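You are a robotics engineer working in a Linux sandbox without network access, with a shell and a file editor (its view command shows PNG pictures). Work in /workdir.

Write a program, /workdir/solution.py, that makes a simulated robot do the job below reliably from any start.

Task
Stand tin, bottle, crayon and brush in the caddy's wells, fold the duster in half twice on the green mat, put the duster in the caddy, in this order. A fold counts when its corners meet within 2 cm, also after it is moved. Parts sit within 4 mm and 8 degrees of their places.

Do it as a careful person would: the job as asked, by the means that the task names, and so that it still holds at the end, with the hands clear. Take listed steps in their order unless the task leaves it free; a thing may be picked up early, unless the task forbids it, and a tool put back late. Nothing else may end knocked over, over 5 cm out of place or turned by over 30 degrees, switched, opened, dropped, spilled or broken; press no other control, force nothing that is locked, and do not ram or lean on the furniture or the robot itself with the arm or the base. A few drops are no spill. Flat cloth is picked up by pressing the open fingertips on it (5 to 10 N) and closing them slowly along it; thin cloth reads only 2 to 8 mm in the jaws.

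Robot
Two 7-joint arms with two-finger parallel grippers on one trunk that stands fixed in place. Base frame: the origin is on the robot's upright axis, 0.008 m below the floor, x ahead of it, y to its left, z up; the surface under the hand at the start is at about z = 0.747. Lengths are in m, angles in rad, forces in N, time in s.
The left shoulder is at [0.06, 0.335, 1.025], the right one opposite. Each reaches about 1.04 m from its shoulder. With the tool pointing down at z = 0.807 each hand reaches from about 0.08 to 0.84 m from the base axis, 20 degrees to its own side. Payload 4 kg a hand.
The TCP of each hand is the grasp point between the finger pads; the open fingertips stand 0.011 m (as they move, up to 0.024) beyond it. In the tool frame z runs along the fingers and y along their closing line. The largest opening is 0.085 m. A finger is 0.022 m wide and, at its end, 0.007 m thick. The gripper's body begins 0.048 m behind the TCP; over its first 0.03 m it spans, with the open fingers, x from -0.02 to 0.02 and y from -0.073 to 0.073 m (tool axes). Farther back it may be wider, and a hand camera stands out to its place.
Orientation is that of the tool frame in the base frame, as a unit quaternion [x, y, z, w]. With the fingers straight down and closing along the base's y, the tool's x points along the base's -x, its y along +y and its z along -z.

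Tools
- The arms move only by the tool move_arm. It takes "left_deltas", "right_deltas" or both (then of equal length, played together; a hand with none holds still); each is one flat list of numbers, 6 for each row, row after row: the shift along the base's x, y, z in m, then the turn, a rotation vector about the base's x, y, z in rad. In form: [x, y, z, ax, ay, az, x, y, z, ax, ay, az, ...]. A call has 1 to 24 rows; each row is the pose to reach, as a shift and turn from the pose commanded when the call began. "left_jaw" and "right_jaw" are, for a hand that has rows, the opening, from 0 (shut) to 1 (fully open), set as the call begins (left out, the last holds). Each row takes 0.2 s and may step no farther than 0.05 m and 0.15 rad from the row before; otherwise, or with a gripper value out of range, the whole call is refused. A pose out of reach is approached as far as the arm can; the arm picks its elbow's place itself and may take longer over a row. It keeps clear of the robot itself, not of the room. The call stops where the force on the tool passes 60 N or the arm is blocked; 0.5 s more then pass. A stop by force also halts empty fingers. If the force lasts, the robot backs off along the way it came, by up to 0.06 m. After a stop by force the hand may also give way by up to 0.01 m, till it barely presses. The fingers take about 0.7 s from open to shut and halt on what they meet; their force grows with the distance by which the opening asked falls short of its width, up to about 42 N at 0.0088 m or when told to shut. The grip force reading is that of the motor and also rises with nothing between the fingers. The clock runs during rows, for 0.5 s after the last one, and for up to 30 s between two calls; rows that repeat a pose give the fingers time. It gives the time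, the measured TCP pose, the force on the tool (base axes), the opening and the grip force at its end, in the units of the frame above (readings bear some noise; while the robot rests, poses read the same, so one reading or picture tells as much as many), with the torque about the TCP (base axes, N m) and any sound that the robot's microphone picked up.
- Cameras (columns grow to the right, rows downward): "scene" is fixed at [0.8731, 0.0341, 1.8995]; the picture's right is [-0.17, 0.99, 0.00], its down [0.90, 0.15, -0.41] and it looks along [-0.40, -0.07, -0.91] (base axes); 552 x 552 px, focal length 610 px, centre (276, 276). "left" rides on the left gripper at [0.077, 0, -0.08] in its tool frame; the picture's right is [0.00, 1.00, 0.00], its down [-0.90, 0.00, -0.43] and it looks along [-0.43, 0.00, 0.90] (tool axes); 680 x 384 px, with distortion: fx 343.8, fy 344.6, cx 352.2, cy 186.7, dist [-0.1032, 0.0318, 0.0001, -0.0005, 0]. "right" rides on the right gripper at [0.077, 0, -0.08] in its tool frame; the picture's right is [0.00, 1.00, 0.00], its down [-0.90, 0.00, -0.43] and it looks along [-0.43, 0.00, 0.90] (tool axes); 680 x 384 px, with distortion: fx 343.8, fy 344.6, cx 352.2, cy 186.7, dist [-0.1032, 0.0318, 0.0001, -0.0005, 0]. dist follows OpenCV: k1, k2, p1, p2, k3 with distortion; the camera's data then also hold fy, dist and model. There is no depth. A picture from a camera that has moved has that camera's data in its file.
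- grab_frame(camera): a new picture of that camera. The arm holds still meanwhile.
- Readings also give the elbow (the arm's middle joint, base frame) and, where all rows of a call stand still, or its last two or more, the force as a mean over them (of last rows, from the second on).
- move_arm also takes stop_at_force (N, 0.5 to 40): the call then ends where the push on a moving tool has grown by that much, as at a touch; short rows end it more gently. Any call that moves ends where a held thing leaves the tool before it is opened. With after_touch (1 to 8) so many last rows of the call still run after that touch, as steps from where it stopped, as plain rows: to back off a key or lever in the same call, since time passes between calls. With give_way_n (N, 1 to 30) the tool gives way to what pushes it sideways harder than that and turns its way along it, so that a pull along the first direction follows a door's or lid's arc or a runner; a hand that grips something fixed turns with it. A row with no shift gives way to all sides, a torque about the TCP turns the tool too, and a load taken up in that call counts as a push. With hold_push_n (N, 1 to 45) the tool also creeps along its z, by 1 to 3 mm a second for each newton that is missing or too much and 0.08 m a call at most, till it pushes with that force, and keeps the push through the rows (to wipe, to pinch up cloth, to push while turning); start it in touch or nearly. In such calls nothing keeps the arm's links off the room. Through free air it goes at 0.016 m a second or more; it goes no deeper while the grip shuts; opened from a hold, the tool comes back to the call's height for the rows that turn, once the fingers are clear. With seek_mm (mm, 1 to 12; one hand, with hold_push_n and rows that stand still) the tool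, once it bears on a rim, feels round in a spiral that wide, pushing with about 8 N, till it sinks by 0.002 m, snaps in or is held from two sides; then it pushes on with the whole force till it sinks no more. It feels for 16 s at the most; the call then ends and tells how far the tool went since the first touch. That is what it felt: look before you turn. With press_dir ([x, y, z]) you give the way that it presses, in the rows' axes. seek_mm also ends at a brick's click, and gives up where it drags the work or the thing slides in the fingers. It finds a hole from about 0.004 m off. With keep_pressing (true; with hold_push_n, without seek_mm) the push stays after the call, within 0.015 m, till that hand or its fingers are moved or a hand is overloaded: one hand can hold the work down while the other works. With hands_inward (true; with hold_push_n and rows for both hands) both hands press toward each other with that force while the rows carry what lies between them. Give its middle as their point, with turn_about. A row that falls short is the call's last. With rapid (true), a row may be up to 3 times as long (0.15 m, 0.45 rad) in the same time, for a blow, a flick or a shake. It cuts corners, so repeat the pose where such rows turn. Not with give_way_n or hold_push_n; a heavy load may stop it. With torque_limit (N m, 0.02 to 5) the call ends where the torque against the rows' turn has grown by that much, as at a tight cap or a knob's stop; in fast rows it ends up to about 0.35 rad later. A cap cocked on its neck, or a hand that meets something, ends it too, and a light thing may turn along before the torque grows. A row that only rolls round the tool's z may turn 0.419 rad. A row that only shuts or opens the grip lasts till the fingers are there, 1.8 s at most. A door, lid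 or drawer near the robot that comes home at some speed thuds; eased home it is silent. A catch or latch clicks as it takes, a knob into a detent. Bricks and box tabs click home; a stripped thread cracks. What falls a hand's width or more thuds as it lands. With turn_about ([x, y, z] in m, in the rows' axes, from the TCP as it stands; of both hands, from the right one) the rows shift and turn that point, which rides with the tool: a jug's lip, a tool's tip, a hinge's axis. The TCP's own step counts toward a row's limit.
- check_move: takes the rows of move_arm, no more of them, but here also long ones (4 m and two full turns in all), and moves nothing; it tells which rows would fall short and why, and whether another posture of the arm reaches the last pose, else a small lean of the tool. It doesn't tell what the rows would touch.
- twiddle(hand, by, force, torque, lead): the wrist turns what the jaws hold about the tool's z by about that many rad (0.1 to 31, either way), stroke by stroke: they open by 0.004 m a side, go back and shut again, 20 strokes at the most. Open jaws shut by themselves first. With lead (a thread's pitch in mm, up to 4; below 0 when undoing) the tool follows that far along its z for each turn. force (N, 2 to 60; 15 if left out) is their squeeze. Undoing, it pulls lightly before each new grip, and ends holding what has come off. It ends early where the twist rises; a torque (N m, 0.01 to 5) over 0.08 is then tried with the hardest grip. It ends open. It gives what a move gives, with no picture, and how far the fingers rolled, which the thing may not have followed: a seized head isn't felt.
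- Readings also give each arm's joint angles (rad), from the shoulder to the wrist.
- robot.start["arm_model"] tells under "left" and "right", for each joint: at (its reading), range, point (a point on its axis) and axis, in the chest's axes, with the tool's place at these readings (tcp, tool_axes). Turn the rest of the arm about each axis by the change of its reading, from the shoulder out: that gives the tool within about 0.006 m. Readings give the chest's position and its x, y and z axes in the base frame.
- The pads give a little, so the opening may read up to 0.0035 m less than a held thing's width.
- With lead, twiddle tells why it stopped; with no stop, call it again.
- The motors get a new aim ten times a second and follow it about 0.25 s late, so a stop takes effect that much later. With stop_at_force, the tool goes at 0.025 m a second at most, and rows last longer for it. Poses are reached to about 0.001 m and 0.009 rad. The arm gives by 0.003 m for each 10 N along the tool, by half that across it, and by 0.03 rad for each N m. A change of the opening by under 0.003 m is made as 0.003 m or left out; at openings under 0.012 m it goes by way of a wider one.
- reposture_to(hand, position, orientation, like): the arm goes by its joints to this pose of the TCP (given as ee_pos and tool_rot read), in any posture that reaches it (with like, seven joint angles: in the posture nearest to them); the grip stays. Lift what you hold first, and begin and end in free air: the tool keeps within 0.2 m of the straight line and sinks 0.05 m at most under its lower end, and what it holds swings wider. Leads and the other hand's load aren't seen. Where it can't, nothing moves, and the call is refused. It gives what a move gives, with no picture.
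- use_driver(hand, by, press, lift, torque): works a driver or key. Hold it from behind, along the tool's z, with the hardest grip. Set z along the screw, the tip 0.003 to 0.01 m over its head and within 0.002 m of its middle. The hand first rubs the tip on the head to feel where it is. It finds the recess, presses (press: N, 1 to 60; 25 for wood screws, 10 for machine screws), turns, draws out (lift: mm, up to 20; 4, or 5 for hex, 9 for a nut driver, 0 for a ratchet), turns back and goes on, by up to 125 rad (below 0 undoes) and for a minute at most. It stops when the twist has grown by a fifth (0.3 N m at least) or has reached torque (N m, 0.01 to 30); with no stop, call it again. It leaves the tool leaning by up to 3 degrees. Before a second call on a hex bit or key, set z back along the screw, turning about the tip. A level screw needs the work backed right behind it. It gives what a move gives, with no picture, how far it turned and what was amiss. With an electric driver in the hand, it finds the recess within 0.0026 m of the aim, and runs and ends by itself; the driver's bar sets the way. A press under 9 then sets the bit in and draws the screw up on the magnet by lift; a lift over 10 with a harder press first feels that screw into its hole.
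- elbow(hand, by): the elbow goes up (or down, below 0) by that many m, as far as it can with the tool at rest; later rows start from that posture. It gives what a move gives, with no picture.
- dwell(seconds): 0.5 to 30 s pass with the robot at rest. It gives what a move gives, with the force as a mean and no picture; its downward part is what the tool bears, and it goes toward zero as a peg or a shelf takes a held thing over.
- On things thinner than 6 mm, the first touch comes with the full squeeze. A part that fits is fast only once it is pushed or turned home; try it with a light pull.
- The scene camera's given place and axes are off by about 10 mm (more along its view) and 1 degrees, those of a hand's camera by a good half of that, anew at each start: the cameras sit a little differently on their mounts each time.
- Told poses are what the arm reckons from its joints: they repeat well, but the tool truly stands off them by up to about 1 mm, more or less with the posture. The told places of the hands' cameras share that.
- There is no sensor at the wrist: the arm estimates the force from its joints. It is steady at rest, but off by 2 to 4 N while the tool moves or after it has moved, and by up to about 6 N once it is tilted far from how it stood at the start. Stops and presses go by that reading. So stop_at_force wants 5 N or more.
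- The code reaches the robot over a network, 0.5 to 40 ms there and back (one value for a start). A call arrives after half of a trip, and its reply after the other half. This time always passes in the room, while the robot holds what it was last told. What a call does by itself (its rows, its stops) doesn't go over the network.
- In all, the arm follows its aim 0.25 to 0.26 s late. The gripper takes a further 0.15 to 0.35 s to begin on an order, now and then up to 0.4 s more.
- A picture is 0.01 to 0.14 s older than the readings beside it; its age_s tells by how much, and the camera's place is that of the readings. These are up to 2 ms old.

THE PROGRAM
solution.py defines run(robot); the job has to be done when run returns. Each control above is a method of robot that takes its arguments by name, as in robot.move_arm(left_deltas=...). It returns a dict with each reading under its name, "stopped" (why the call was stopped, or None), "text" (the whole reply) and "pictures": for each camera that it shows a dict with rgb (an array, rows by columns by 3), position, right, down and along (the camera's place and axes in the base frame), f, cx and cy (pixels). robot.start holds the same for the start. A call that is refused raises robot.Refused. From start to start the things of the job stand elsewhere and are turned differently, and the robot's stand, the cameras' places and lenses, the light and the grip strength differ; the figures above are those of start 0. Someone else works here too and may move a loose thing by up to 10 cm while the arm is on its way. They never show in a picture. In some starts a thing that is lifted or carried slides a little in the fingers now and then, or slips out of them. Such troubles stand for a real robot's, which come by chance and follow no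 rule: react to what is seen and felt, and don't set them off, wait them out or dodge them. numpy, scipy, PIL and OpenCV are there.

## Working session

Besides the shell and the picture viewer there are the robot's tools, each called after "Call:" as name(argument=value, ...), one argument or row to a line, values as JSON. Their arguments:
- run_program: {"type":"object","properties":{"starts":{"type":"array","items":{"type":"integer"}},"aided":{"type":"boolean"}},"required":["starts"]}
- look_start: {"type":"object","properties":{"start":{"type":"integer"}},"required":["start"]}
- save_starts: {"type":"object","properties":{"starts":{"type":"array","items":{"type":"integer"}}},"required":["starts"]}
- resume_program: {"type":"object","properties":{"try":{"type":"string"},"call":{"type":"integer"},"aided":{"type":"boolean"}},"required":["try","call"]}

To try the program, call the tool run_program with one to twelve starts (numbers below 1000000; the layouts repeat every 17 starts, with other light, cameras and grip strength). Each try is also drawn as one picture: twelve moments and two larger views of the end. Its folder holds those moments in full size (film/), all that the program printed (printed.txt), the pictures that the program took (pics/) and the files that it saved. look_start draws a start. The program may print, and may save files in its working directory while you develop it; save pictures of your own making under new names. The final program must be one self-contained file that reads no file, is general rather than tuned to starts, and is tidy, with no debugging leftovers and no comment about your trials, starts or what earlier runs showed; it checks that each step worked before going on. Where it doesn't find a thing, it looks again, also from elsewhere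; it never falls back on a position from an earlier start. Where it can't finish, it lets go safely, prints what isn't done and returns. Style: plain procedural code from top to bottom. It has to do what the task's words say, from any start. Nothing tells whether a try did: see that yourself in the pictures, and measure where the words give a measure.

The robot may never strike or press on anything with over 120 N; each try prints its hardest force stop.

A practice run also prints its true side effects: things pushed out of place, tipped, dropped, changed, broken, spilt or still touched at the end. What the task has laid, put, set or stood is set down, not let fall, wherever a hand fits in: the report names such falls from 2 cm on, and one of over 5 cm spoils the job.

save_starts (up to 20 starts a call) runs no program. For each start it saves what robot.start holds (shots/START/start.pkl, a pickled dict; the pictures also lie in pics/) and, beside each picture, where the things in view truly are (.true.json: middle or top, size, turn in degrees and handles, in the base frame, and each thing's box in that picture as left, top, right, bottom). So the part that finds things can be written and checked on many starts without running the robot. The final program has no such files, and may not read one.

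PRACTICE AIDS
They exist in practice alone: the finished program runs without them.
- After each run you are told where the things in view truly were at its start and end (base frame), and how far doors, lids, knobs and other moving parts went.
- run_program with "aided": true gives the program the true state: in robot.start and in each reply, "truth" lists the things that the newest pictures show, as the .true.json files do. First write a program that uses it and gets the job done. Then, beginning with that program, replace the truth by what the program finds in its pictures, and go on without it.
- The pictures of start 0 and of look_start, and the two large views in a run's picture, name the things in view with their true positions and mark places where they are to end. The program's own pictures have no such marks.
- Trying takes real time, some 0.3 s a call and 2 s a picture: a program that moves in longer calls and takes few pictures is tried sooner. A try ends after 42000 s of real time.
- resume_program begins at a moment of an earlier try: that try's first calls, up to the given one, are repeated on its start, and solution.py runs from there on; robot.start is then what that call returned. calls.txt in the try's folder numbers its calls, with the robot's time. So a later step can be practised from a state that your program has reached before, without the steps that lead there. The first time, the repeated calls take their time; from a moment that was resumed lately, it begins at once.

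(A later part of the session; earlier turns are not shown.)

```bash
cd /workdir && cat dev/f_cloth.py dev/h_fold.py dev/z_run.py dev/x_dbg.py dev/y2.py dev/mk.sh dev/w.sh dev/l.sh dev/v.sh dev/sub.py
```

```text
# ---------------------------------------------------------------- handling cloth

def tip_pose(spot, height, axes, width=0.0):
    """The tool pose whose fingertips are over the spot, their lowest edge at this height."""
    dip = np.abs(axes[2, :2]) @ [0.011, 0.007 + width / 2]
    return at_height(spot, height + dip) - tip_reach(width) * axes[:, 2], axes


def reaching_pose(hand, spot, height, axes):
    """As tip_pose with shut fingers, the tool leaning as far as the arm needs."""
    leaned = [outward(hand, spot, lean) @ axes for lean in sorted(np.arange(-10, 20) * 0.05, key=abs)]
    poses = [tip_pose(spot, height, each) for each in leaned]
    return next((pose for pose in poses if in_reach(hand, *pose) and in_reach(hand, pose[0] + 0.03 * UP, pose[1])), poses[0])


def standing(hands, by=0.0):
    return {hand: [(tool_pose(hand)[0] + by, tool_pose(hand)[1])] for hand in hands}


def hands_for(first, second):
    """The hands that reach these two places without crossing."""
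    return HANDS if bearing(first + [0.2, 0, 0]) > bearing(second + [0.2, 0, 0]) else HANDS[::-1]


def level_pose(hand, spot, height, yaw):
    """A tool pose with this yaw that has both fingertips equally high over the spot, or None."""
    poses = [tip_pose(spot, height, tool_axes(yaw, lean)) for lean in sorted(np.arange(-6, 7) * 0.1, key=abs)]
    return next((pose for pose in poses if in_reach(hand, *pose) and in_reach(hand, pose[0] + 0.04 * UP, pose[1])), None)


def pinch_axes(hand, spot, ridge, spin=0.0):
    """Tool axes that pinch a ridge with this bearing at the spot, with wrist room to turn it by `spin`; or None."""
    points, choices = obstacles(None), []
    for yaw in (ridge, ridge + np.pi):
        twist = wrap(yaw - bearing(spot - SHOULDER[hand]))
        twist = max(abs(twist), abs(twist + spin))
        pose = level_pose(hand, spot, 0.0, yaw)
        if pose and clearance(*pose, PINCH, points) > 0.004:
            choices.append((0.1 * twist + 3 * max(twist - 2.2, 0) + 0.2 * SENSE[hand] * pose[1][1, 0], pose[1]))
    return min(choices, key=lambda choice: choice[0], default=(0, None))[1]


def fingertips(hand):
    place, axes = tool_pose(hand)
    return place + tip_reach(0) * axes[:, 2]


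def holds_cloth(hand):
    return 0.0012 < opening(hand) < 0.02


def pinch(grips, width=PINCH, layers=1, toward=np.zeros(3)):
    """Press the open fingertips on the cloth at each hand's (spot, axes), close them along it and lift a little.

    The finger on the side `toward` stays in its place meanwhile. Tells whether the hands hold the cloth."""
    for height, speed in ((0.03, 0.15), (0.003 + 0.0015 * layers, 0.05)):
        if not move(speed=speed, jaws=dict.fromkeys(grips, width),
                    **{hand: [tip_pose(spot, height, axes, width)] for hand, (spot, axes) in grips.items()}):
            return False
    press = dict(PRESS, hold_push_n=10) if layers > 1 else PRESS
    places = {hand: tool_pose(hand)[0] for hand in grips}
    for step in [width] + list(np.arange(width - 0.008, 0.012, -0.008)) * (layers > 1) + [0.0]:
        move(wait=5 if step in (width, 0.0) else 1, jaws=dict.fromkeys(grips, step), **press,
             **{hand: [(np.r_[places[hand][:2], tool_pose(hand)[0][2]] + (width - step) / 2 * toward, grips[hand][1])] for hand in grips})
    move(speed=0.05, wait=1, **standing(grips, 0.018 * UP))
    print('   pinched', {hand: (grips[hand][0][:2].round(3).tolist(), opening(hand)) for hand in grips})  # DBG
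    if layers > 1: look('scene'); print('   at pinch', gaps())  # DBG
    return all(map(holds_cloth, grips))


def release(hands):
    """Open the fingers a little where they are, and draw them back from the cloth."""
    move(jaws=dict.fromkeys(hands, 0.03), wait=4, **standing(hands))
    move(speed=0.12, **{hand: [(tool_pose(hand)[0] - 0.02 * tool_pose(hand)[1][:, 2] + rise * UP, tool_pose(hand)[1]) for rise in (0, 0.03)] for hand in hands})


def unpinch(hands, floor=0.0):
    """Press the pinched cloth down and open the fingers along it, which draws the pinched ridge flat."""
    poses = {hand: level_pose(hand, fingertips(hand), floor + 0.004, bearing(tool_pose(hand)[1][:, 0])) for hand in hands}
    if all(poses.values()) and move(speed=0.05, **{hand: [pose] for hand, pose in poses.items()}):
        move(wait=3, **PRESS, **standing(hands))
        move(wait=4, jaws=dict.fromkeys(hands, PINCH), **PRESS, **standing(hands))
        move(**standing(hands, 0.04 * UP))
    else:
        release(hands)


def take_cloth(ridges, spin, width=PINCH, **options):
    """Pinch up a ridge at each hand's (spot, bearing), with wrist room to turn it by `spin`. Tells whether the hands hold it."""
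    grips = {hand: (spot, pinch_axes(hand, spot, ridge, spin)) for hand, (spot, ridge) in ridges.items()}
    if any(axes is None for _, axes in grips.values()):
        print('   no axes', ridges)  # DBG
        return False
    poses = {hand: reaching_pose(hand, spot, 0.11, axes) for hand, (spot, axes) in grips.items()}
    if len(poses) > 1:
        travel_both(poses, width)
    for hand, pose in poses.items():
        if not is_at(hand, *pose) and not travel(hand, *pose, width):
            return False
    return pinch(grips, width, **options)


def lay_out(hands, spin, end, direction, length, roll=0.0, floor=0.0, slack=0.0, over=0.0):
    """Lift the pinched cloth till this length of it hangs, turn it by `spin`, and draw it down along `direction`.

    The middle of the grips comes down at `end`, with the fingertips pointing back by `roll`. Tells whether they held."""
    grips = {hand: (fingertips(hand), bearing(tool_pose(hand)[1][:, 0])) for hand in hands}
    middle = np.mean([spot for spot, _ in grips.values()], 0)
    run, top = length + 0.08, length + 0.025

    def pose(hand, centre, height, turned=1.0, rolled=0.0):
        spot, yaw = grips[hand]
        arm = turn(turned * spin * UP) @ (spot - middle)
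        axes = turn(rolled * roll * np.cross(UP, direction)) @ tool_axes(yaw + turned * spin)
        return reaching_pose(hand, centre + arm - slack / 2 * unit(arm), floor + height, axes)

    start = end - run * direction
    lifts = [(middle + part * (start - middle), top + over, part) for part in np.linspace(0, 1, 5)] + [(start, top)]
    drops = [(start + gone * direction, height, 1.0, rolled) for gone, height, rolled in (
        (0.02, length + 0.005, 0), (0.08, length - 0.02, 0), (0.08 + 0.5 * length, 0.5 * length, 0.5), (run - 0.015, 0.025, 0.9), (run, 0.01, 1))]
    for path, speed, wait in ((lifts, 0.14, 4), (drops, 0.1, 1)):
        arrived = move(speed=speed, wait=wait, **{hand: [pose(hand, *step) for step in path] for hand in hands})
        if not (arrived and all(map(holds_cloth, hands))):
            return False
        if path is lifts and S.get('peeks'): peek()  # DBG
    return True


def touch_pose(hand, spot, height):
    """The tool pose that has the shut fingertips at this height over the spot, with the camera on the hand's own side."""
    return reaching_pose(hand, spot, height, tool_axes(S["work"][2] - SENSE[hand] * np.pi / 2))


def drag(ways):
    """Press the shut fingertips on the cloth and draw it over the mat; `ways` has a start and an end for each hand."""
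    starts = {hand: [touch_pose(hand, way[0], height) for height in (0.05, 0.02, 0.01, 0.004)] for hand, way in ways.items()}
    if move(speed=0.15, jaws=dict.fromkeys(ways, 0.0), **starts):
        move(wait=3, **PRESS, **standing(ways))
        move(speed=0.06, **PRESS, **{hand: [touch_pose(hand, way[1], 0.0015)] for hand, way in ways.items()})
    move(speed=0.12, **standing(ways, 0.045 * UP))


# ---------------------------------------------------------------- folding the duster

def bounds(sight, along):
    """The middle of the smallest rectangle round the outline, that of its axes which is nearest to `along`, and its size along and across that."""
    angle = np.radians(cv2.minAreaRect((1000 * sight["line"][:, :2]).astype(np.float32))[2])
    frame = [0, 0, bearing(along) + wrap(angle - bearing(along), np.pi / 2)]
    points = local(frame, sight["line"])
    return placed(frame, (points.min(0) + points.max(0)) / 2), heading(frame[2]), np.ptp(points, axis=0)[:2]


def fold_once(tips):
    """Lift the open duster by its middle line, so that its halves hang together, and lay them down as one."""
    work = S["work"]
    middles = (tips + np.roll(tips, 1, 0)) / 2
    k = np.argmax(local(work, middles)[:, 1])
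    along = unit(middles[k] - middles[k - 2])
    spin = wrap(work[2] + np.pi / 2 - bearing(along))
    ridges = {"left": (middles[k] - 0.035 * along, bearing(along)), "right": (middles[k - 2] + 0.035 * along, bearing(along))}
    if not (take_cloth(ridges, spin) and lay_out(HANDS, spin, placed(work, [-0.04, 0, 0]), -heading(work[2]), SIDE / 2 - 0.02, roll=0.45)):
        return None
    release(HANDS)
    sight = see_duster(placed(work, [0.03, 0, 0]))
    middle, along, size = bounds(sight, heading(work[2]))
    print('FOLD1', size.round(3), 'area %.3f' % (sight["area"] / SIDE ** 2), gaps())  # DBG
    return middle, along


def fold_again(middle, along):
    """Fold the halved duster across its middle in the same way."""
    work = S["work"]
    spin, direction = wrap(work[2] - bearing(along)), heading(work[2] - np.pi / 2)
    park("left")
    if not (take_cloth({"right": (middle, bearing(along))}, spin, 0.05, layers=2)
            and lay_out(["right"], spin, placed(work, [0, -0.06, 0]), direction, SIDE / 2 - 0.02, roll=0.45)):
        return None
    release(["right"])
    sight = see_duster(at_height(work, 0))
    middle, along, size = bounds(sight, direction)
    print('FOLD2', size.round(3), 'area %.3f' % (sight["area"] / SIDE ** 2), gaps())  # DBG
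    return middle, along, size


def stow_duster(middle, along, size):
    """Take the folded duster behind its last crease and lay it in the caddy's tray."""
    middle_way = S["work"][2] - np.pi / 4
    direction = heading(middle_way + wrap(S["caddy"][2] - middle_way, np.pi))
    spin = wrap(bearing(direction) - bearing(along))
    park("left")
    if take_cloth({"right": (middle + (size[0] / 2 - 0.018) * along, bearing(along) + np.pi / 2)}, spin, 0.06, layers=4, toward=-along):
        lay_out(["right"], spin, placed(S["caddy"], TRAY) + (size[0] / 2 - 0.045) * direction, direction, size[0] - 0.045, floor=TRAY_FLOOR + 0.004,
                over=0.09 * (np.cos(S["caddy"][2] - S["work"][2]) > 0.4))
        peek(); print('   laid', gaps())  # DBG
        release(["right"])
    sight = see_duster(placed(S["caddy"], TRAY))
    print('STOWED', bounds(sight, direction)[2].round(3), gaps())  # DBG


def run(robot):
    S.clear()
    S.update(robot=robot, now=robot.start, table=TABLE_GUESS, poses={}, grip={},
             mount={camera: np.zeros(6) for camera in HANDS + ("scene",)})
    try:
        learn_bench()
        for name in THINGS:
            stand_thing(name)
        choose_workplace()
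        print('CLOTH', S["work"].round(3))
        tips = spread_duster(S["heap"].mean(0) if len(S["heap"]) else at_height(S["work"], 0))
        print('FLAT', S["now"]["time"])
        half = fold_once(tips)
        quarter = half and fold_again(*half)
        if quarter:
            check_caddy([0, 0, CADDY_TOP])
            stow_duster(*quarter)
    except RuntimeError as e:
        print('FAILED', e); _print('FAILED', e)
    finally:
        save()


import pickle, time, sys
PICS = []
NAMES = {'tin': 'wax tin', 'bottle': 'oil bottle', 'crayon': 'filler crayon', 'brush': 'buffing brush'}
np.set_printoptions(suppress=True, linewidth=200)
def keep(view, reply):
    f = sys._getframe(2); tags = []
    while f is not None and len(tags) < 3: tags.append(f.f_code.co_name); f = f.f_back
    PICS.append(dict(view, truth=reply.get('truth'), tag='<'.join(tags), t=S['now']['time'], S={k: (dict(v) if isinstance(v, dict) else v) for k, v in S.items() if k not in ('robot', 'now', 'truth')}))
    for t in reply.get('truth') or []:
        S.setdefault('truth', {})[t['name'] + ('' if 'centre' in t else ' top')] = t
def tr(name, key=None):
    t = S.get('truth', {}).get(NAMES.get(name, name))
    if t is None: return np.nan if key else ''
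    return np.array(t[key]) if key else ' '.join(str(t[k]) for k in ('centre', 'yaw', 'tilt', 'own_corners', 'lies_open') if k in t)
def save():
    pickle.dump(PICS, open('pics.pkl', 'wb'))
def say(tag, h):
    n = S['now']
    extra = [l for l in n['text'].split('\n') if not l.startswith(('left_', 'right_', 'time', 'chest', 'left joints', 'right joints'))]
    print(tag, n['time'], h, n[h + '_ee_pos'], 'F', n[h + '_ft_force'], 'w', n[h + '_gripper_width'], 'gf', n[h + '_gripper_force'], 'q', np.round(n[h + '_joint angles'], 1).tolist(), [e[:150] for e in extra] or '')
_print = print
LOG = open('log.txt', 'w')
def print(*a):
    _print('%3d' % len(PICS), *a, file=LOG, flush=True)

MOVES = open('moves.txt', 'w')
def trace(paths):
    n = S['now']
    for h in paths: _print(len(PICS), n['time'], h, n[h + '_ee_pos'], np.round(n[h + '_joint angles'], 1).tolist(), n[h + '_ft_force'], n[h + '_gripper_width'], file=MOVES, flush=True)

def ortho(views, centre, half, n=360):
    g = level_grid(centre, half, 2 * half / n, 0.001)[:n, :n][::-1, ::-1]
    num = den = 0
    for k, v in enumerate(views):
        px = project(v, g); w = (sample(unhidden(v), px) + 1e-3) * sample(np.ones(v['rgb'].shape[:2]), px) * (1 if k == 0 else 1e-2)
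        num = num + sample(v['rgb'], px) * w[..., None]; den = den + w[..., None]
    a = np.ascontiguousarray((num / np.maximum(den, 1e-9)).astype(np.uint8))
    return a, lambda p: (int((centre[1] + half - p[1]) / (2 * half) * n - .5), int((centre[0] + half - p[0]) / (2 * half) * n - .5))
def sketch(s, centre, half):
    if half > .3 and len(s['line']): centre = (s['line'].max(0) + s['line'].min(0)) / 2; half = max(.13, np.ptp(s['line'], axis=0).max() / 2 + .03)
    a, px = ortho(s['views'], centre, half)
    for p in s['line'][::2]: cv2.circle(a, px(p), 0, (0, 255, 255))
    for c in s['corners']: cv2.circle(a, px(c['tip']), 3, (255, 0, 0)); cv2.putText(a, '%d' % (100 * c['rating']), px(c['tip']), 0, .45, (255, 255, 255))
    oc = tr('duster', 'own_corners')
    if np.ndim(oc):
        for p in oc: cv2.drawMarker(a, px(p), (0, 0, 255), cv2.MARKER_CROSS, 7)
        for c in s['corners']:
            if c['rating'] > .08: print('      corner', c['tip'][:2].round(3), 'r %.2f' % c['rating'], np.round(c['info'], 1), np.round(c['lengths'], 2), 'd %.0f' % (1000 * np.linalg.norm(oc - c['tip'], axis=1).min()))
    print('  duster area %.4f' % s['area'], tr('duster'))
    cv2.putText(a, str(len(PICS)), (3, 14), 0, .5, (255, 255, 255))
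    cv2.imwrite('d%03d.png' % len(PICS), a[..., ::-1])
def peek():
    a = look('scene')['rgb']; a = cv2.resize(a[60:500, 80:520], (360, 360), interpolation=cv2.INTER_AREA)
    print('  peek', [opening(h) for h in HANDS], tr('duster'))
    cv2.putText(a, str(len(PICS)), (3, 14), 0, .5, (255, 255, 255)); cv2.imwrite('d%03d.png' % len(PICS), a[..., ::-1])
def resume(robot, run):
    S.clear(); S.update(pickle.load(open('/workdir/runs/%s/pics.pkl' % run, 'rb'))[-1]['S']); S.update(robot=robot, now=robot.start); S.setdefault('grip', {})
def corners_now(tag):
    peek(); c = tr('duster', 'own_corners')
    print(tag, 'sides', np.linalg.norm(c - np.roll(c, -1, 0), axis=1).round(3))
def snap(hand, p, half=0.06):
    v = look(hand); c = project(v, p); r = int(half * v['f'] / np.linalg.norm(p - v['position']))
    a = cv2.getRectSubPix(v['rgb'], (2 * r, 2 * r), (float(c[0]), float(c[1]))); a = cv2.resize(a, (360, 360), interpolation=cv2.INTER_CUBIC)
    cv2.putText(a, str(len(PICS)), (3, 14), 0, .5, (255, 255, 255)); cv2.imwrite('d%03d.png' % len(PICS), a[..., ::-1])
def gaps():
    c = tr('duster', 'own_corners')
    if not np.ndim(c): return ''
    return 'gaps %s z %s' % ([int(1000 * np.linalg.norm(c[i] - c[j])) for i, j in ((0, 1), (2, 3), (1, 2), (3, 0), (0, 2), (1, 3))], (1000 * (c[:, 2] - S['table'])).round())
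def mm(a): return np.round(1000 * np.array(a)).astype(int)


def oc(tag):
    look('scene'); print(tag, [opening(h) for h in HANDS], tr('duster', 'own_corners').tolist(), gaps())
def run(robot):
    resume(robot, '025_start0'); S['peeks'] = True
    try:
        work = S['work']
        travel('left', np.array([0.50, 0.33, 0.86]), tool_axes(-np.pi / 2, 1.2), JAW)
        oc('before')
        take_cloth({'right': (np.array([0.54, 0.032, S['table']]), -0.02)}, 0, 0.05, 0.004); oc('pinched')
        shift('right', 0.15 * UP, speed=0.1, wait=3); oc('hanging'); snap('left', fingertips('right') - 0.06 * UP, 0.12)
        lay_out(['right'], 0, placed(work, [0, -0.06, 0]) , heading(work[2] - np.pi / 2), SIDE / 2 - 0.022, roll=0.45) if park('left') is None else 0
        oc('laid'); snap('right', fingertips('right') + [0.03, 0.06, 0], 0.12)
        release(['right']); see_duster(at_height(work, 0)); oc('end')
    except RuntimeError as e:
        print('FAILED', e); _print('FAILED', e)
    finally:
        save()
#!/bin/bash
cd /workdir; cat dev/[a-h]_*.py dev/x_dbg.py ${1:-dev/z_run.py} > solution.py; python3 -m py_compile solution.py; date
#!/bin/bash
# w.sh scale ncols run[:first[:last]]... ; only the pictures of rounds unless ALL=1
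cd /workdir; python3 - "$@" <<'P'
import sys,glob,cv2,re,os,numpy as np
sc,nc=float(sys.argv[1]),int(sys.argv[2]); ims=[]
for a in sys.argv[3:]:
    R,*ab=a.split(':'); ab=[int(x) for x in ab]+[0,9999][len(ab):]; R='runs/'+R
    ns={int(l.split()[0]) for l in open(R+'/log.txt') if re.search('ROUND|FOLD|STOWED',l)}
    ims+=[cv2.imread(f) for f in sorted(glob.glob(R+'/d[0-9]*.png')) for n in [int(f.split('/d')[-1][:3])] if ab[0]<=n<=ab[1] and (os.environ.get('ALL') or n in ns)]
    if not os.environ.get('PACK'): ims+=[np.zeros((360,360,3),np.uint8)]*(-len(ims)%nc)
ims+=[np.zeros((360,360,3),np.uint8)]*(-len(ims)%nc)
o=np.vstack([np.hstack(ims[i:i+nc]) for i in range(0,len(ims),nc)]);cv2.imwrite('dev/t.png',cv2.resize(o,None,fx=sc,fy=sc,interpolation=cv2.INTER_AREA))
P
#!/bin/bash
# cloth part of the log, short
cd /workdir; R=${1:-$(ls -d runs/* | tail -1)}; [ -d "$R" ] || R=runs/$R
(grep -q CLOTH $R/log.txt && sed -n '/CLOTH/,$p' $R/log.txt || cat $R/log.txt) | sed 's/ gf.*q \[[^]]*\]//' | grep -Ev "${2:-duster area|  corner |peek}" | cut -c1-${3:-170}
#!/bin/bash
# v.sh [run] [ncols] [scale] [first] [last]
cd /workdir; R=${1:-$(ls -d runs/* | tail -1)}; [ -d "$R" ] || R=runs/$R; python3 - "$R" ${2:-4} ${3:-1} ${4:-0} ${5:-9999} <<'P'
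import sys,glob,cv2,numpy as np
R,nc,sc,a,b=sys.argv[1],int(sys.argv[2]),float(sys.argv[3]),int(sys.argv[4]),int(sys.argv[5])
ims=[cv2.imread(f) for f in sorted(glob.glob(R+'/d[0-9]*.png')) if a<=int(f.split('/d')[-1][:3])<=b]
ims+=[np.zeros_like(ims[0])]*(-len(ims)%nc)
o=np.vstack([np.hstack(ims[i:i+nc]) for i in range(0,len(ims),nc)]);cv2.imwrite('dev/t.png',cv2.resize(o,None,fx=sc,fy=sc,interpolation=cv2.INTER_AREA))
P
def sub(f,a,b):
    f='/workdir/dev/'+f;s=open(f).read(); assert s.count(a)==1,(f,a[:60],s.count(a)); open(f,'w').write(s.replace(a,b))
def redef(f,name,b):
    import re
    f='/workdir/dev/'+f;s=open(f).read();m=re.search(r'^def %s\(.*?(?=\n\n\n|\n*\Z)'%name,s,re.S|re.M);assert m,name
    t=s[:m.start()]+b.strip('\n')+s[m.end():] if b else s[:m.start()]+s[m.end():].lstrip('\n')
    open(f,'w').write(t)
```

```bash
cd /workdir && cat dev/e_sight.py dev/g_spread.py
```

```text
# ---------------------------------------------------------------- seeing the duster

def choose_workplace():
    """The frame of the square on which the duster is spread: on the mat, clear of the caddy and before the robot."""
    rim = local(S["mat"], placed(S["caddy"], outline(*CADDY_HALF, 0, 0, 0.01)[0]))
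    ahead = max(-MAT_HALF[0] + 0.045 + SIDE / 2, local(S["mat"], [0.52, 0.05, 0])[0])
    aside = np.clip(local(S["mat"], [0.5, 0.02, 0])[1], rim[:, 1].max() + 0.06 + SIDE / 2, MAT_HALF[1] - 0.04 - SIDE / 2)
    S["work"] = np.r_[placed(S["mat"], [ahead, aside, 0])[:2], S["mat"][2]]


def duster_outline(views, centre, half):
    """The duster's outline as points 2 mm apart, anticlockwise, and for each whether the mat shows beside it."""
    grid = level_grid(centre, half, 0.001, 0.001)
    cloth, seen = True, False
    for view in views:
        pixels = project(view, grid)
        shows = sample(unhidden(view), pixels) > 0.99
        cloth, seen = cloth & ((sample(colours(view)["cloth"], pixels) > 0.6) | ~shows), seen | shows
    seen &= (np.abs(local(S["mat"], grid)[..., :2]) < MAT_HALF - 0.004).all(-1)
    patch = largest_patch(cv2.morphologyEx((cloth & seen).astype(np.uint8), cv2.MORPH_OPEN, np.ones((3, 3))))
    if patch.sum() < 800:
        return np.zeros((0, 3)), np.zeros(0, bool)
    column, row = max(cv2.findContours(patch.astype(np.uint8), cv2.RETR_EXTERNAL, cv2.CHAIN_APPROX_NONE)[0], key=len)[:, 0].T
    line = ndimage.gaussian_filter1d(grid[row, column], 1.5, axis=0, mode="wrap")
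    run = np.cumsum(np.linalg.norm(line - np.roll(line, 1, 0), axis=1))
    picks = np.searchsorted(run, np.arange(0, run[-1], 0.002))
    return line[picks], cv2.erode(seen.astype(np.uint8), np.ones((5, 5)), borderValue=0)[row, column][picks] > 0


def fit_line(points):
    """A point on the line through these points, its direction along them and how far they stray from it."""
    middle = points.mean(0)
    along = np.linalg.svd(points - middle, full_matrices=False)[2][0]
    along = along * np.sign(along @ (points[-1] - points[0]))
    return middle, along, np.cross(points - middle, along)[:, 2].std()


def find_corners(views, line, clear):
    """The pointed places of an outline, each with its tip, its two sides and how much it looks like a flat corner (0 to 1)."""
    if len(line) < 50:
        return []
    back, ahead = unit(np.roll(line, 12, 0) - line), unit(np.roll(line, -12, 0) - line)
    angles = np.arctan2(np.cross(ahead, back)[:, 2], (ahead * back).sum(1)) % (2 * np.pi)
    corners = []
    for i in np.flatnonzero((angles < 2.45) & (angles == ndimage.minimum_filter1d(angles, 21, mode="wrap")) & clear):
        arms = [np.take(line, i + way * np.arange(3, min(160, len(line) // 2)), axis=0, mode="wrap") for way in (1, -1)]
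        (first, along, stray), (second, other, other_stray) = [fit_line(arm[:17]) for arm in arms]
        angle = np.arctan2(np.cross(along, other)[2], along @ other)
        tip = first + along * np.cross(second - first, other)[2] / max(np.sin(angle), 0.1)
        blunt = np.linalg.norm(tip - line[i])
        tip = tip if blunt < 0.008 else line[i]
        lengths = [next((0.002 * n for n in range(10, len(arm), 3) if fit_line(arm[:n])[2] > 0.0007 + 0.000012 * n), 0.002 * len(arm)) for arm in arms]
        wedge = tip + np.array([a * along + b * other for a in np.arange(0.005, 0.055, 0.0025) for b in np.arange(0.005, 0.06 - a, 0.0025)])
        shades = [sample(cv2.GaussianBlur(contrast_image(view), (0, 0), 1.0), project(view, wedge)) for view in views
                  if sample(unhidden(view), project(view, wedge)).min() > 0.99]
        uneven = np.mean([np.linalg.norm(shade.std(0)) for shade in shades]) if shades else 3.0
        height = max(end_height(views, tip, -unit(3 * a + b)) for a, b in ((along, other), (other, along)))
        doubt = np.sum(np.square([(angle - np.pi / 2) / 0.15, max(stray, other_stray) / 0.0012, blunt / 0.008, uneven / 4, height / 0.007]))
        corners.append(dict(tip=tip, index=i, sides=(along, other), lengths=lengths, angle=angle, inward=unit(along + other), rating=1 / (1 + doubt),
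                            pointed=1.05 < angle < 1.85 and blunt < 0.006))
        corners[-1]["info"] = (np.degrees(angle), 1000 * max(stray, other_stray), 1000 * blunt, uneven, 1000 * height)  # DBG
    return corners


def straight_edges(sight):
    """The long straight stretches of the outline, as (first end, second end) anticlockwise."""
    line = sight["line"]
    for first in range(0, len(line), 3):
        for count in range(min(164, len(line) // 2), 84, -4):
            picks = (first + np.arange(count)) % len(line)
            middle, along, _ = fit_line(line[picks])
            if np.abs(np.cross(line[picks] - middle, along)[:, 2]).max() < 0.006 and sight["clear"][picks].all():
                yield tuple(middle + along * ((line[end] - middle) @ along) for end in picks[[0, -1]])
                break


def end_height(views, end, out):
    """How high the duster stands where it ends along `out`, from how differently the two cameras see that end."""
    grid = level_grid(end, 0.04, 0.0005, 0.001)
    reaches, slopes = [], []
    for view in views:
        camera = camera_pose(view)[0]
        patch = largest_patch(sample(colours(view)["cloth"], project(view, grid)) > 0.6)
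        reaches.append((grid[patch] @ out).max(initial=end @ out))
        slopes.append((end - camera) @ out / (camera[2] - S["table"]))
    return (reaches[0] - reaches[-1]) * (slopes[0] - slopes[-1]) / max((slopes[0] - slopes[-1]) ** 2, 0.1)


def read_duster(views, centre, half):
    line, clear = duster_outline(views, centre, half)
    area = np.cross(line, np.roll(line, -1, 0))[:, 2].sum() / 2
    sight = dict(views=views, line=line, clear=clear, area=area, corners=find_corners(views, line, clear))
    sketch(sight, centre, half)  # DBG
    return sight


def see_duster(centre):
    """Look down on the duster from both sides, with both hands empty."""
    for _ in range(3):
        poses = {}
        for hand in HANDS:
            yaw = S["work"][2] - SENSE[hand] * np.pi / 2
            place = at_height(centre, 0.35) + 0.14 * heading(yaw)
            poses[hand] = (place, reaching(hand, place, tool_axes(yaw)))
        travel_both(poses, JAW)
        sight = read_duster([look(hand) for hand in HANDS], centre, 0.36)
        if sight["area"] > 0.008 and np.linalg.norm((sight["line"].mean(0) - centre)[:2]) < 0.13:
            S["heap"] = np.zeros((0, 3))
            return sight
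        if sight["area"] <= 0.008:
            note_duster(survey("left"))
        centre = (sight["line"] if sight["area"] > 0.008 else np.vstack([S["heap"], centre])).mean(0)
    raise RuntimeError("the duster was not found")


# ---------------------------------------------------------------- spreading the duster

def see_closely(hand, spot):
    """The duster's outline round a spot, from above it."""
    yaw = S["work"][2] - SENSE[hand] * np.pi / 2
    travel(hand, *touch_pose(hand, spot - 0.02 * heading(yaw), 0.16), JAW)
    return read_duster([look(hand)], spot, 0.14)


def corner_toward(sight, out):
    """The corner at which the outline reaches farthest along `out`, or None where it ends blunt."""
    farthest = (sight["line"] @ out).max(initial=-1)
    pointed = [corner for corner in sight["corners"] if corner["pointed"] and corner["tip"] @ out > farthest - 0.008 and corner["inward"] @ out < -0.85]
    return max(pointed, key=lambda corner: corner["rating"], default=None)


def blunt_end(sight, out):
    """The middle of the fold at which the outline ends along `out`, and the depth of the flap that such a fold hides."""
    line = sight["line"]
    end = line[line @ out > (line @ out).max() - 0.01]
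    return end.mean(0), max(np.ptp(end @ np.cross(UP, out)) / 2 - 0.005, 0.005)


def untuck(hand, near, depth, out):
    """Roll out a corner that is tucked under, by drawing the cloth back over it and out again."""
    depth = np.clip(depth, 0.015, 0.06)
    behind, way = near - (depth + 0.022) * out, (2 * depth + 0.035) * out
    print('   untuck', hand, near.round(3), round(depth, 3))  # DBG
    travel(hand, *touch_pose(hand, behind, 0.11), 0.0)
    drag({hand: (behind, behind - way)})
    drag({hand: (near - 0.018 * out - way, near - 0.016 * out)})


def uncurl(hand, near, depth, out):
    """Stroke a corner that stands up down, and stiffen it with a pinch along its middle."""
    tip = near + depth * out
    axes = pinch_axes(hand, tip - 0.032 * out, bearing(out))
    print('   uncurl', hand, near.round(3), round(depth, 3))  # DBG
    if axes is not None and travel(hand, *reaching_pose(hand, near - 0.045 * out, 0.11, axes), 0.0):
        move(speed=0.15, **{hand: [tip_pose(near - 0.045 * out, 0.012, axes)]})
        move(speed=0.05, **{hand: [tip_pose(spot, height, axes) for spot, height in (
            (near - 0.02 * out, 0.007), (tip - 0.012 * out, 0.004), (tip - 0.012 * out, 0.03))]})
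        pinch({hand: (tip - 0.032 * out, axes)})
        unpinch([hand])


def hang_by_corner(corner):
    """Lift the duster by a corner and lay it across the workplace, so that the opposite corner trails. Gives that corner, or None."""
    work = S["work"]
    direction, end, length = heading(work[2] + 0.8), placed(work, [0.18, 0.16, 0]), np.sqrt(2) * SIDE - 0.04
    park("right")
    close = [each for each in see_closely("left", corner["tip"])["corners"] if np.linalg.norm(each["tip"] - corner["tip"]) < 0.035]
    if not close:
        return None
    corner = min(close, key=lambda each: np.linalg.norm(each["tip"] - corner["tip"]))
    ridge = bearing(-corner["inward"])
    spin = wrap(bearing(direction) - ridge)
    if not take_cloth({"left": (corner["tip"] + 0.032 * corner["inward"], ridge)}, spin, PINCH if corner["rating"] > 0.2 else 0.052):
        return None
    spin = np.clip(wrist_yaw("left") + spin, -2.8, 1.5) - wrist_yaw("left")
    if not lay_out(["left"], spin, end, direction, length):
        return None
    peek()  # DBG
    near = end - length * direction
    for attempt in range(3):
        sight = see_closely("right", near)
        opposite = corner_toward(sight, -direction)
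        if opposite or attempt == 2 or sight["area"] < 0.003:
            print('   kite', opposite and mm([np.linalg.norm(opposite["tip"] - end), opposite["rating"], *opposite["lengths"]]))  # DBG
            return opposite if opposite and np.linalg.norm(opposite["tip"] - end) > length - 0.035 - 0.035 * (opposite["rating"] > 0.3) else None
        near, depth = blunt_end(sight, -direction)
        untuck("right", near, depth, -direction)


def stretch(opposite):
    """With one corner in the left hand, take the hem by the opposite corner and lay the duster down between them."""
    work = S["work"]
    side = int(opposite["lengths"][0] < min(0.09, opposite["lengths"][1]))
    hem = opposite["sides"][side]
    across = unit(opposite["inward"] - (opposite["inward"] @ hem) * hem)
    spot = opposite["tip"] + np.clip(opposite["lengths"][side] - 0.01, 0.05, 0.08) * hem + 0.022 * across
    spin = wrap(work[2] + np.pi / 2 - bearing(fingertips("left") - spot))
    if take_cloth({"right": (spot, bearing(hem))}, spin):
        lay_out(HANDS, spin, placed(work, [0.14, 0, 0]), heading(work[2]), 0.74 * SIDE, slack=0.014)


def likely_hems(sight, used):
    """Pairs of spots to take the duster by, just inside its straight edges: first those that most look like a whole hem.

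    The edge that faces `used` is the one it was last held by."""
    hems = []
    for first, second in straight_edges(sight):
        along = unit(second - first)
        out = np.cross(along, UP)
        ratings = np.array([max((corner["rating"] for corner in sight["corners"] if np.linalg.norm(corner["tip"] - end) < 0.015), default=0.0)
                            for end in (first, second)])
        insets = np.where(ratings > 0.15, 0.022, 0.045)
        hems.append((np.linalg.norm(second - first) + 0.15 * np.sqrt(ratings).sum() - 0.15 * (out @ used > 0.9),
                     (first + insets[0] * along - 0.028 * out, second - insets[1] * along - 0.028 * out)))
    hems.sort(key=lambda hem: -hem[0])
    print('   hem', [(round(float(m), 2), np.round(e, 2)[:, :2].tolist()) for m, e in hems[:1]])  # DBG
    return [spots for likeness, spots in hems if likeness > 0.28]


def hem_grips(spots):
    """The ridges by which both hands take a hem at these spots, the spin that lays it across the robot and the way it then faces; or None."""
    along = unit(spots[1] - spots[0])
    ridges = {hand: (spot, bearing(along)) for hand, spot in zip(hands_for(*spots), spots)}
    spin = wrap(S["work"][2] + np.pi / 2 - bearing(ridges["left"][0] - ridges["right"][0]))
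    if all(pinch_axes(hand, *ridge, spin) is not None for hand, ridge in ridges.items()):
        return ridges, spin, turn(spin * UP) @ np.cross(along, UP)
    return None


def lay_anew(sight, used, by_hem):
    """Hang the duster up and lay it out again: by a hem if one shows, else by two opposite corners. Gives the way the held edge faces."""
    work = S["work"]
    plan = next(filter(None, map(hem_grips, likely_hems(sight, used))), None) if by_hem else None
    if plan:
        ridges, spin, used = plan
        if take_cloth(ridges, spin):
            lay_out(HANDS, spin, at_height(work, 0) + (SIDE / 2 - 0.04) * used, used, SIDE - 0.05)
    else:
        opposite, used = hang_by_corner(max(sight["corners"], key=lambda corner: corner["rating"])), heading(work[2])
        if opposite:
            stretch(opposite)
    put_down()
    return used


def put_down():
    """Lay what the hands still hold of the duster on the workplace, and let go."""
    holding = [hand for hand in HANDS if holds_cloth(hand)]
    height = max((fingertips(hand)[2] - S["table"] for hand in holding), default=0.0)
    if height > 0.035:
        if len(holding) == 1:
            park(other_hand(holding[0]))
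        spots = {hand: local(S["work"], fingertips(hand)) for hand in holding}
        middle = np.mean(list(spots.values()), 0)
        way = 1.0 if middle[0] < 0 else -1.0
        move(speed=0.12, **{hand: [reaching_pose(hand, placed(S["work"], spots[hand] - middle + [way * ahead, 0, 0]), level,
                                                 tool_axes(bearing(tool_pose(hand)[1][:, 0])))
                                   for ahead, level in ((-0.45 * height, height), (0.45 * height, 0.012))] for hand in holding})
    if holding:
        unpinch(holding)


def diagonals(sight):
    """The four directions in which the corners of a nearly open duster should point, anticlockwise."""
    angle = np.radians(cv2.minAreaRect((1000 * sight["line"][:, :2]).astype(np.float32))[2])
    return [heading(angle + np.pi / 4 + quarter * np.pi / 2) for quarter in range(4)]


def pull_flat(tips, outs, first):
    """Draw two opposite corners to where those of a flat square would lie."""
    ways = {}
    for hand, k in zip(hands_for(tips[first], tips[first + 2]), (first, first + 2)):
        ways[hand] = (tips[k] - 0.021 * outs[k], tips.mean(0) + (SIDE / np.sqrt(2) - 0.019) * outs[k])
    travel_both({hand: touch_pose(hand, ways[hand][0], 0.12) for hand in HANDS}, 0.0)
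    drag(ways)


def spread_duster(centre):
    """Get the duster to lie open and flat on the mat. Gives its four corners, anticlockwise."""
    used, largest, idle, repairs, pulls = np.zeros(3), 0.0, 0, 0, 0
    for round_ in range(S.get('rounds', 22)):
        sight = see_duster(centre)
        centre, outs, share = sight["line"].mean(0), diagonals(sight), sight["area"] / SIDE ** 2
        corners = [corner_toward(sight, out) for out in outs]
        ends = [blunt_end(sight, out) for out in outs]
        tips = np.array([corner["tip"] if corner else sight["line"][np.argmax(sight["line"] @ out)] for corner, out in zip(corners, outs)])
        heights = [end_height(sight["views"], tip, out) for tip, out in zip(tips, outs)]
        sides = np.linalg.norm(tips - np.roll(tips, 1, 0), axis=1)
        spans = np.linalg.norm(tips[:2] - tips[2:], axis=1)
        lenience = 0.0004 * max(round_ - 8, 0)
        curls = [k for k in range(4) if heights[k] > (0.008 if pulls else 0.012) + lenience]
        tucks = [k for k in range(4) if not corners[k] and ends[k][1] > 0.012 and k not in curls]
        nearly = share > 0.8 and max(depth for _, depth in ends) < 0.06 and sight["clear"].all()
        print('ROUND', round_, S["now"]["time"], 'area %.2f' % share, ''.join(str(int(bool(c))) for c in corners), 'h', mm(heights), 'depth', mm([e[1] for e in ends]), mm(sides), mm(spans))  # DBG
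        if nearly and not curls + tucks and share > 0.96 - 4 * lenience and sides.min() > SIDE - 0.007 - lenience and np.ptp(spans) < 0.01 + lenience:
            return tips
        if nearly and curls + tucks and repairs < 2:
            for k in curls + tucks:
                hand = min(hands_for(tips[k], centre), key=lambda each: k in curls and pinch_axes(each, tips[k] - 0.02 * outs[k], bearing(outs[k])) is None)
                park(other_hand(hand))
                (uncurl if k in curls else untuck)(hand, *ends[k], outs[k])
            repairs += 1
        elif nearly and not tucks and pulls < 2:
            for first in np.argsort(spans):
                pull_flat(tips, outs, first)
            pulls += 1
        else:
            idle, largest = (0, share) if share > min(largest + 0.03, 0.8) or idle > 1 else (idle + 1, largest)
            used = lay_anew(sight, used, by_hem=idle < 2)
            centre, repairs, pulls = at_height(S["work"], 0), 0, 0
    raise RuntimeError("the duster would not lie flat")
```

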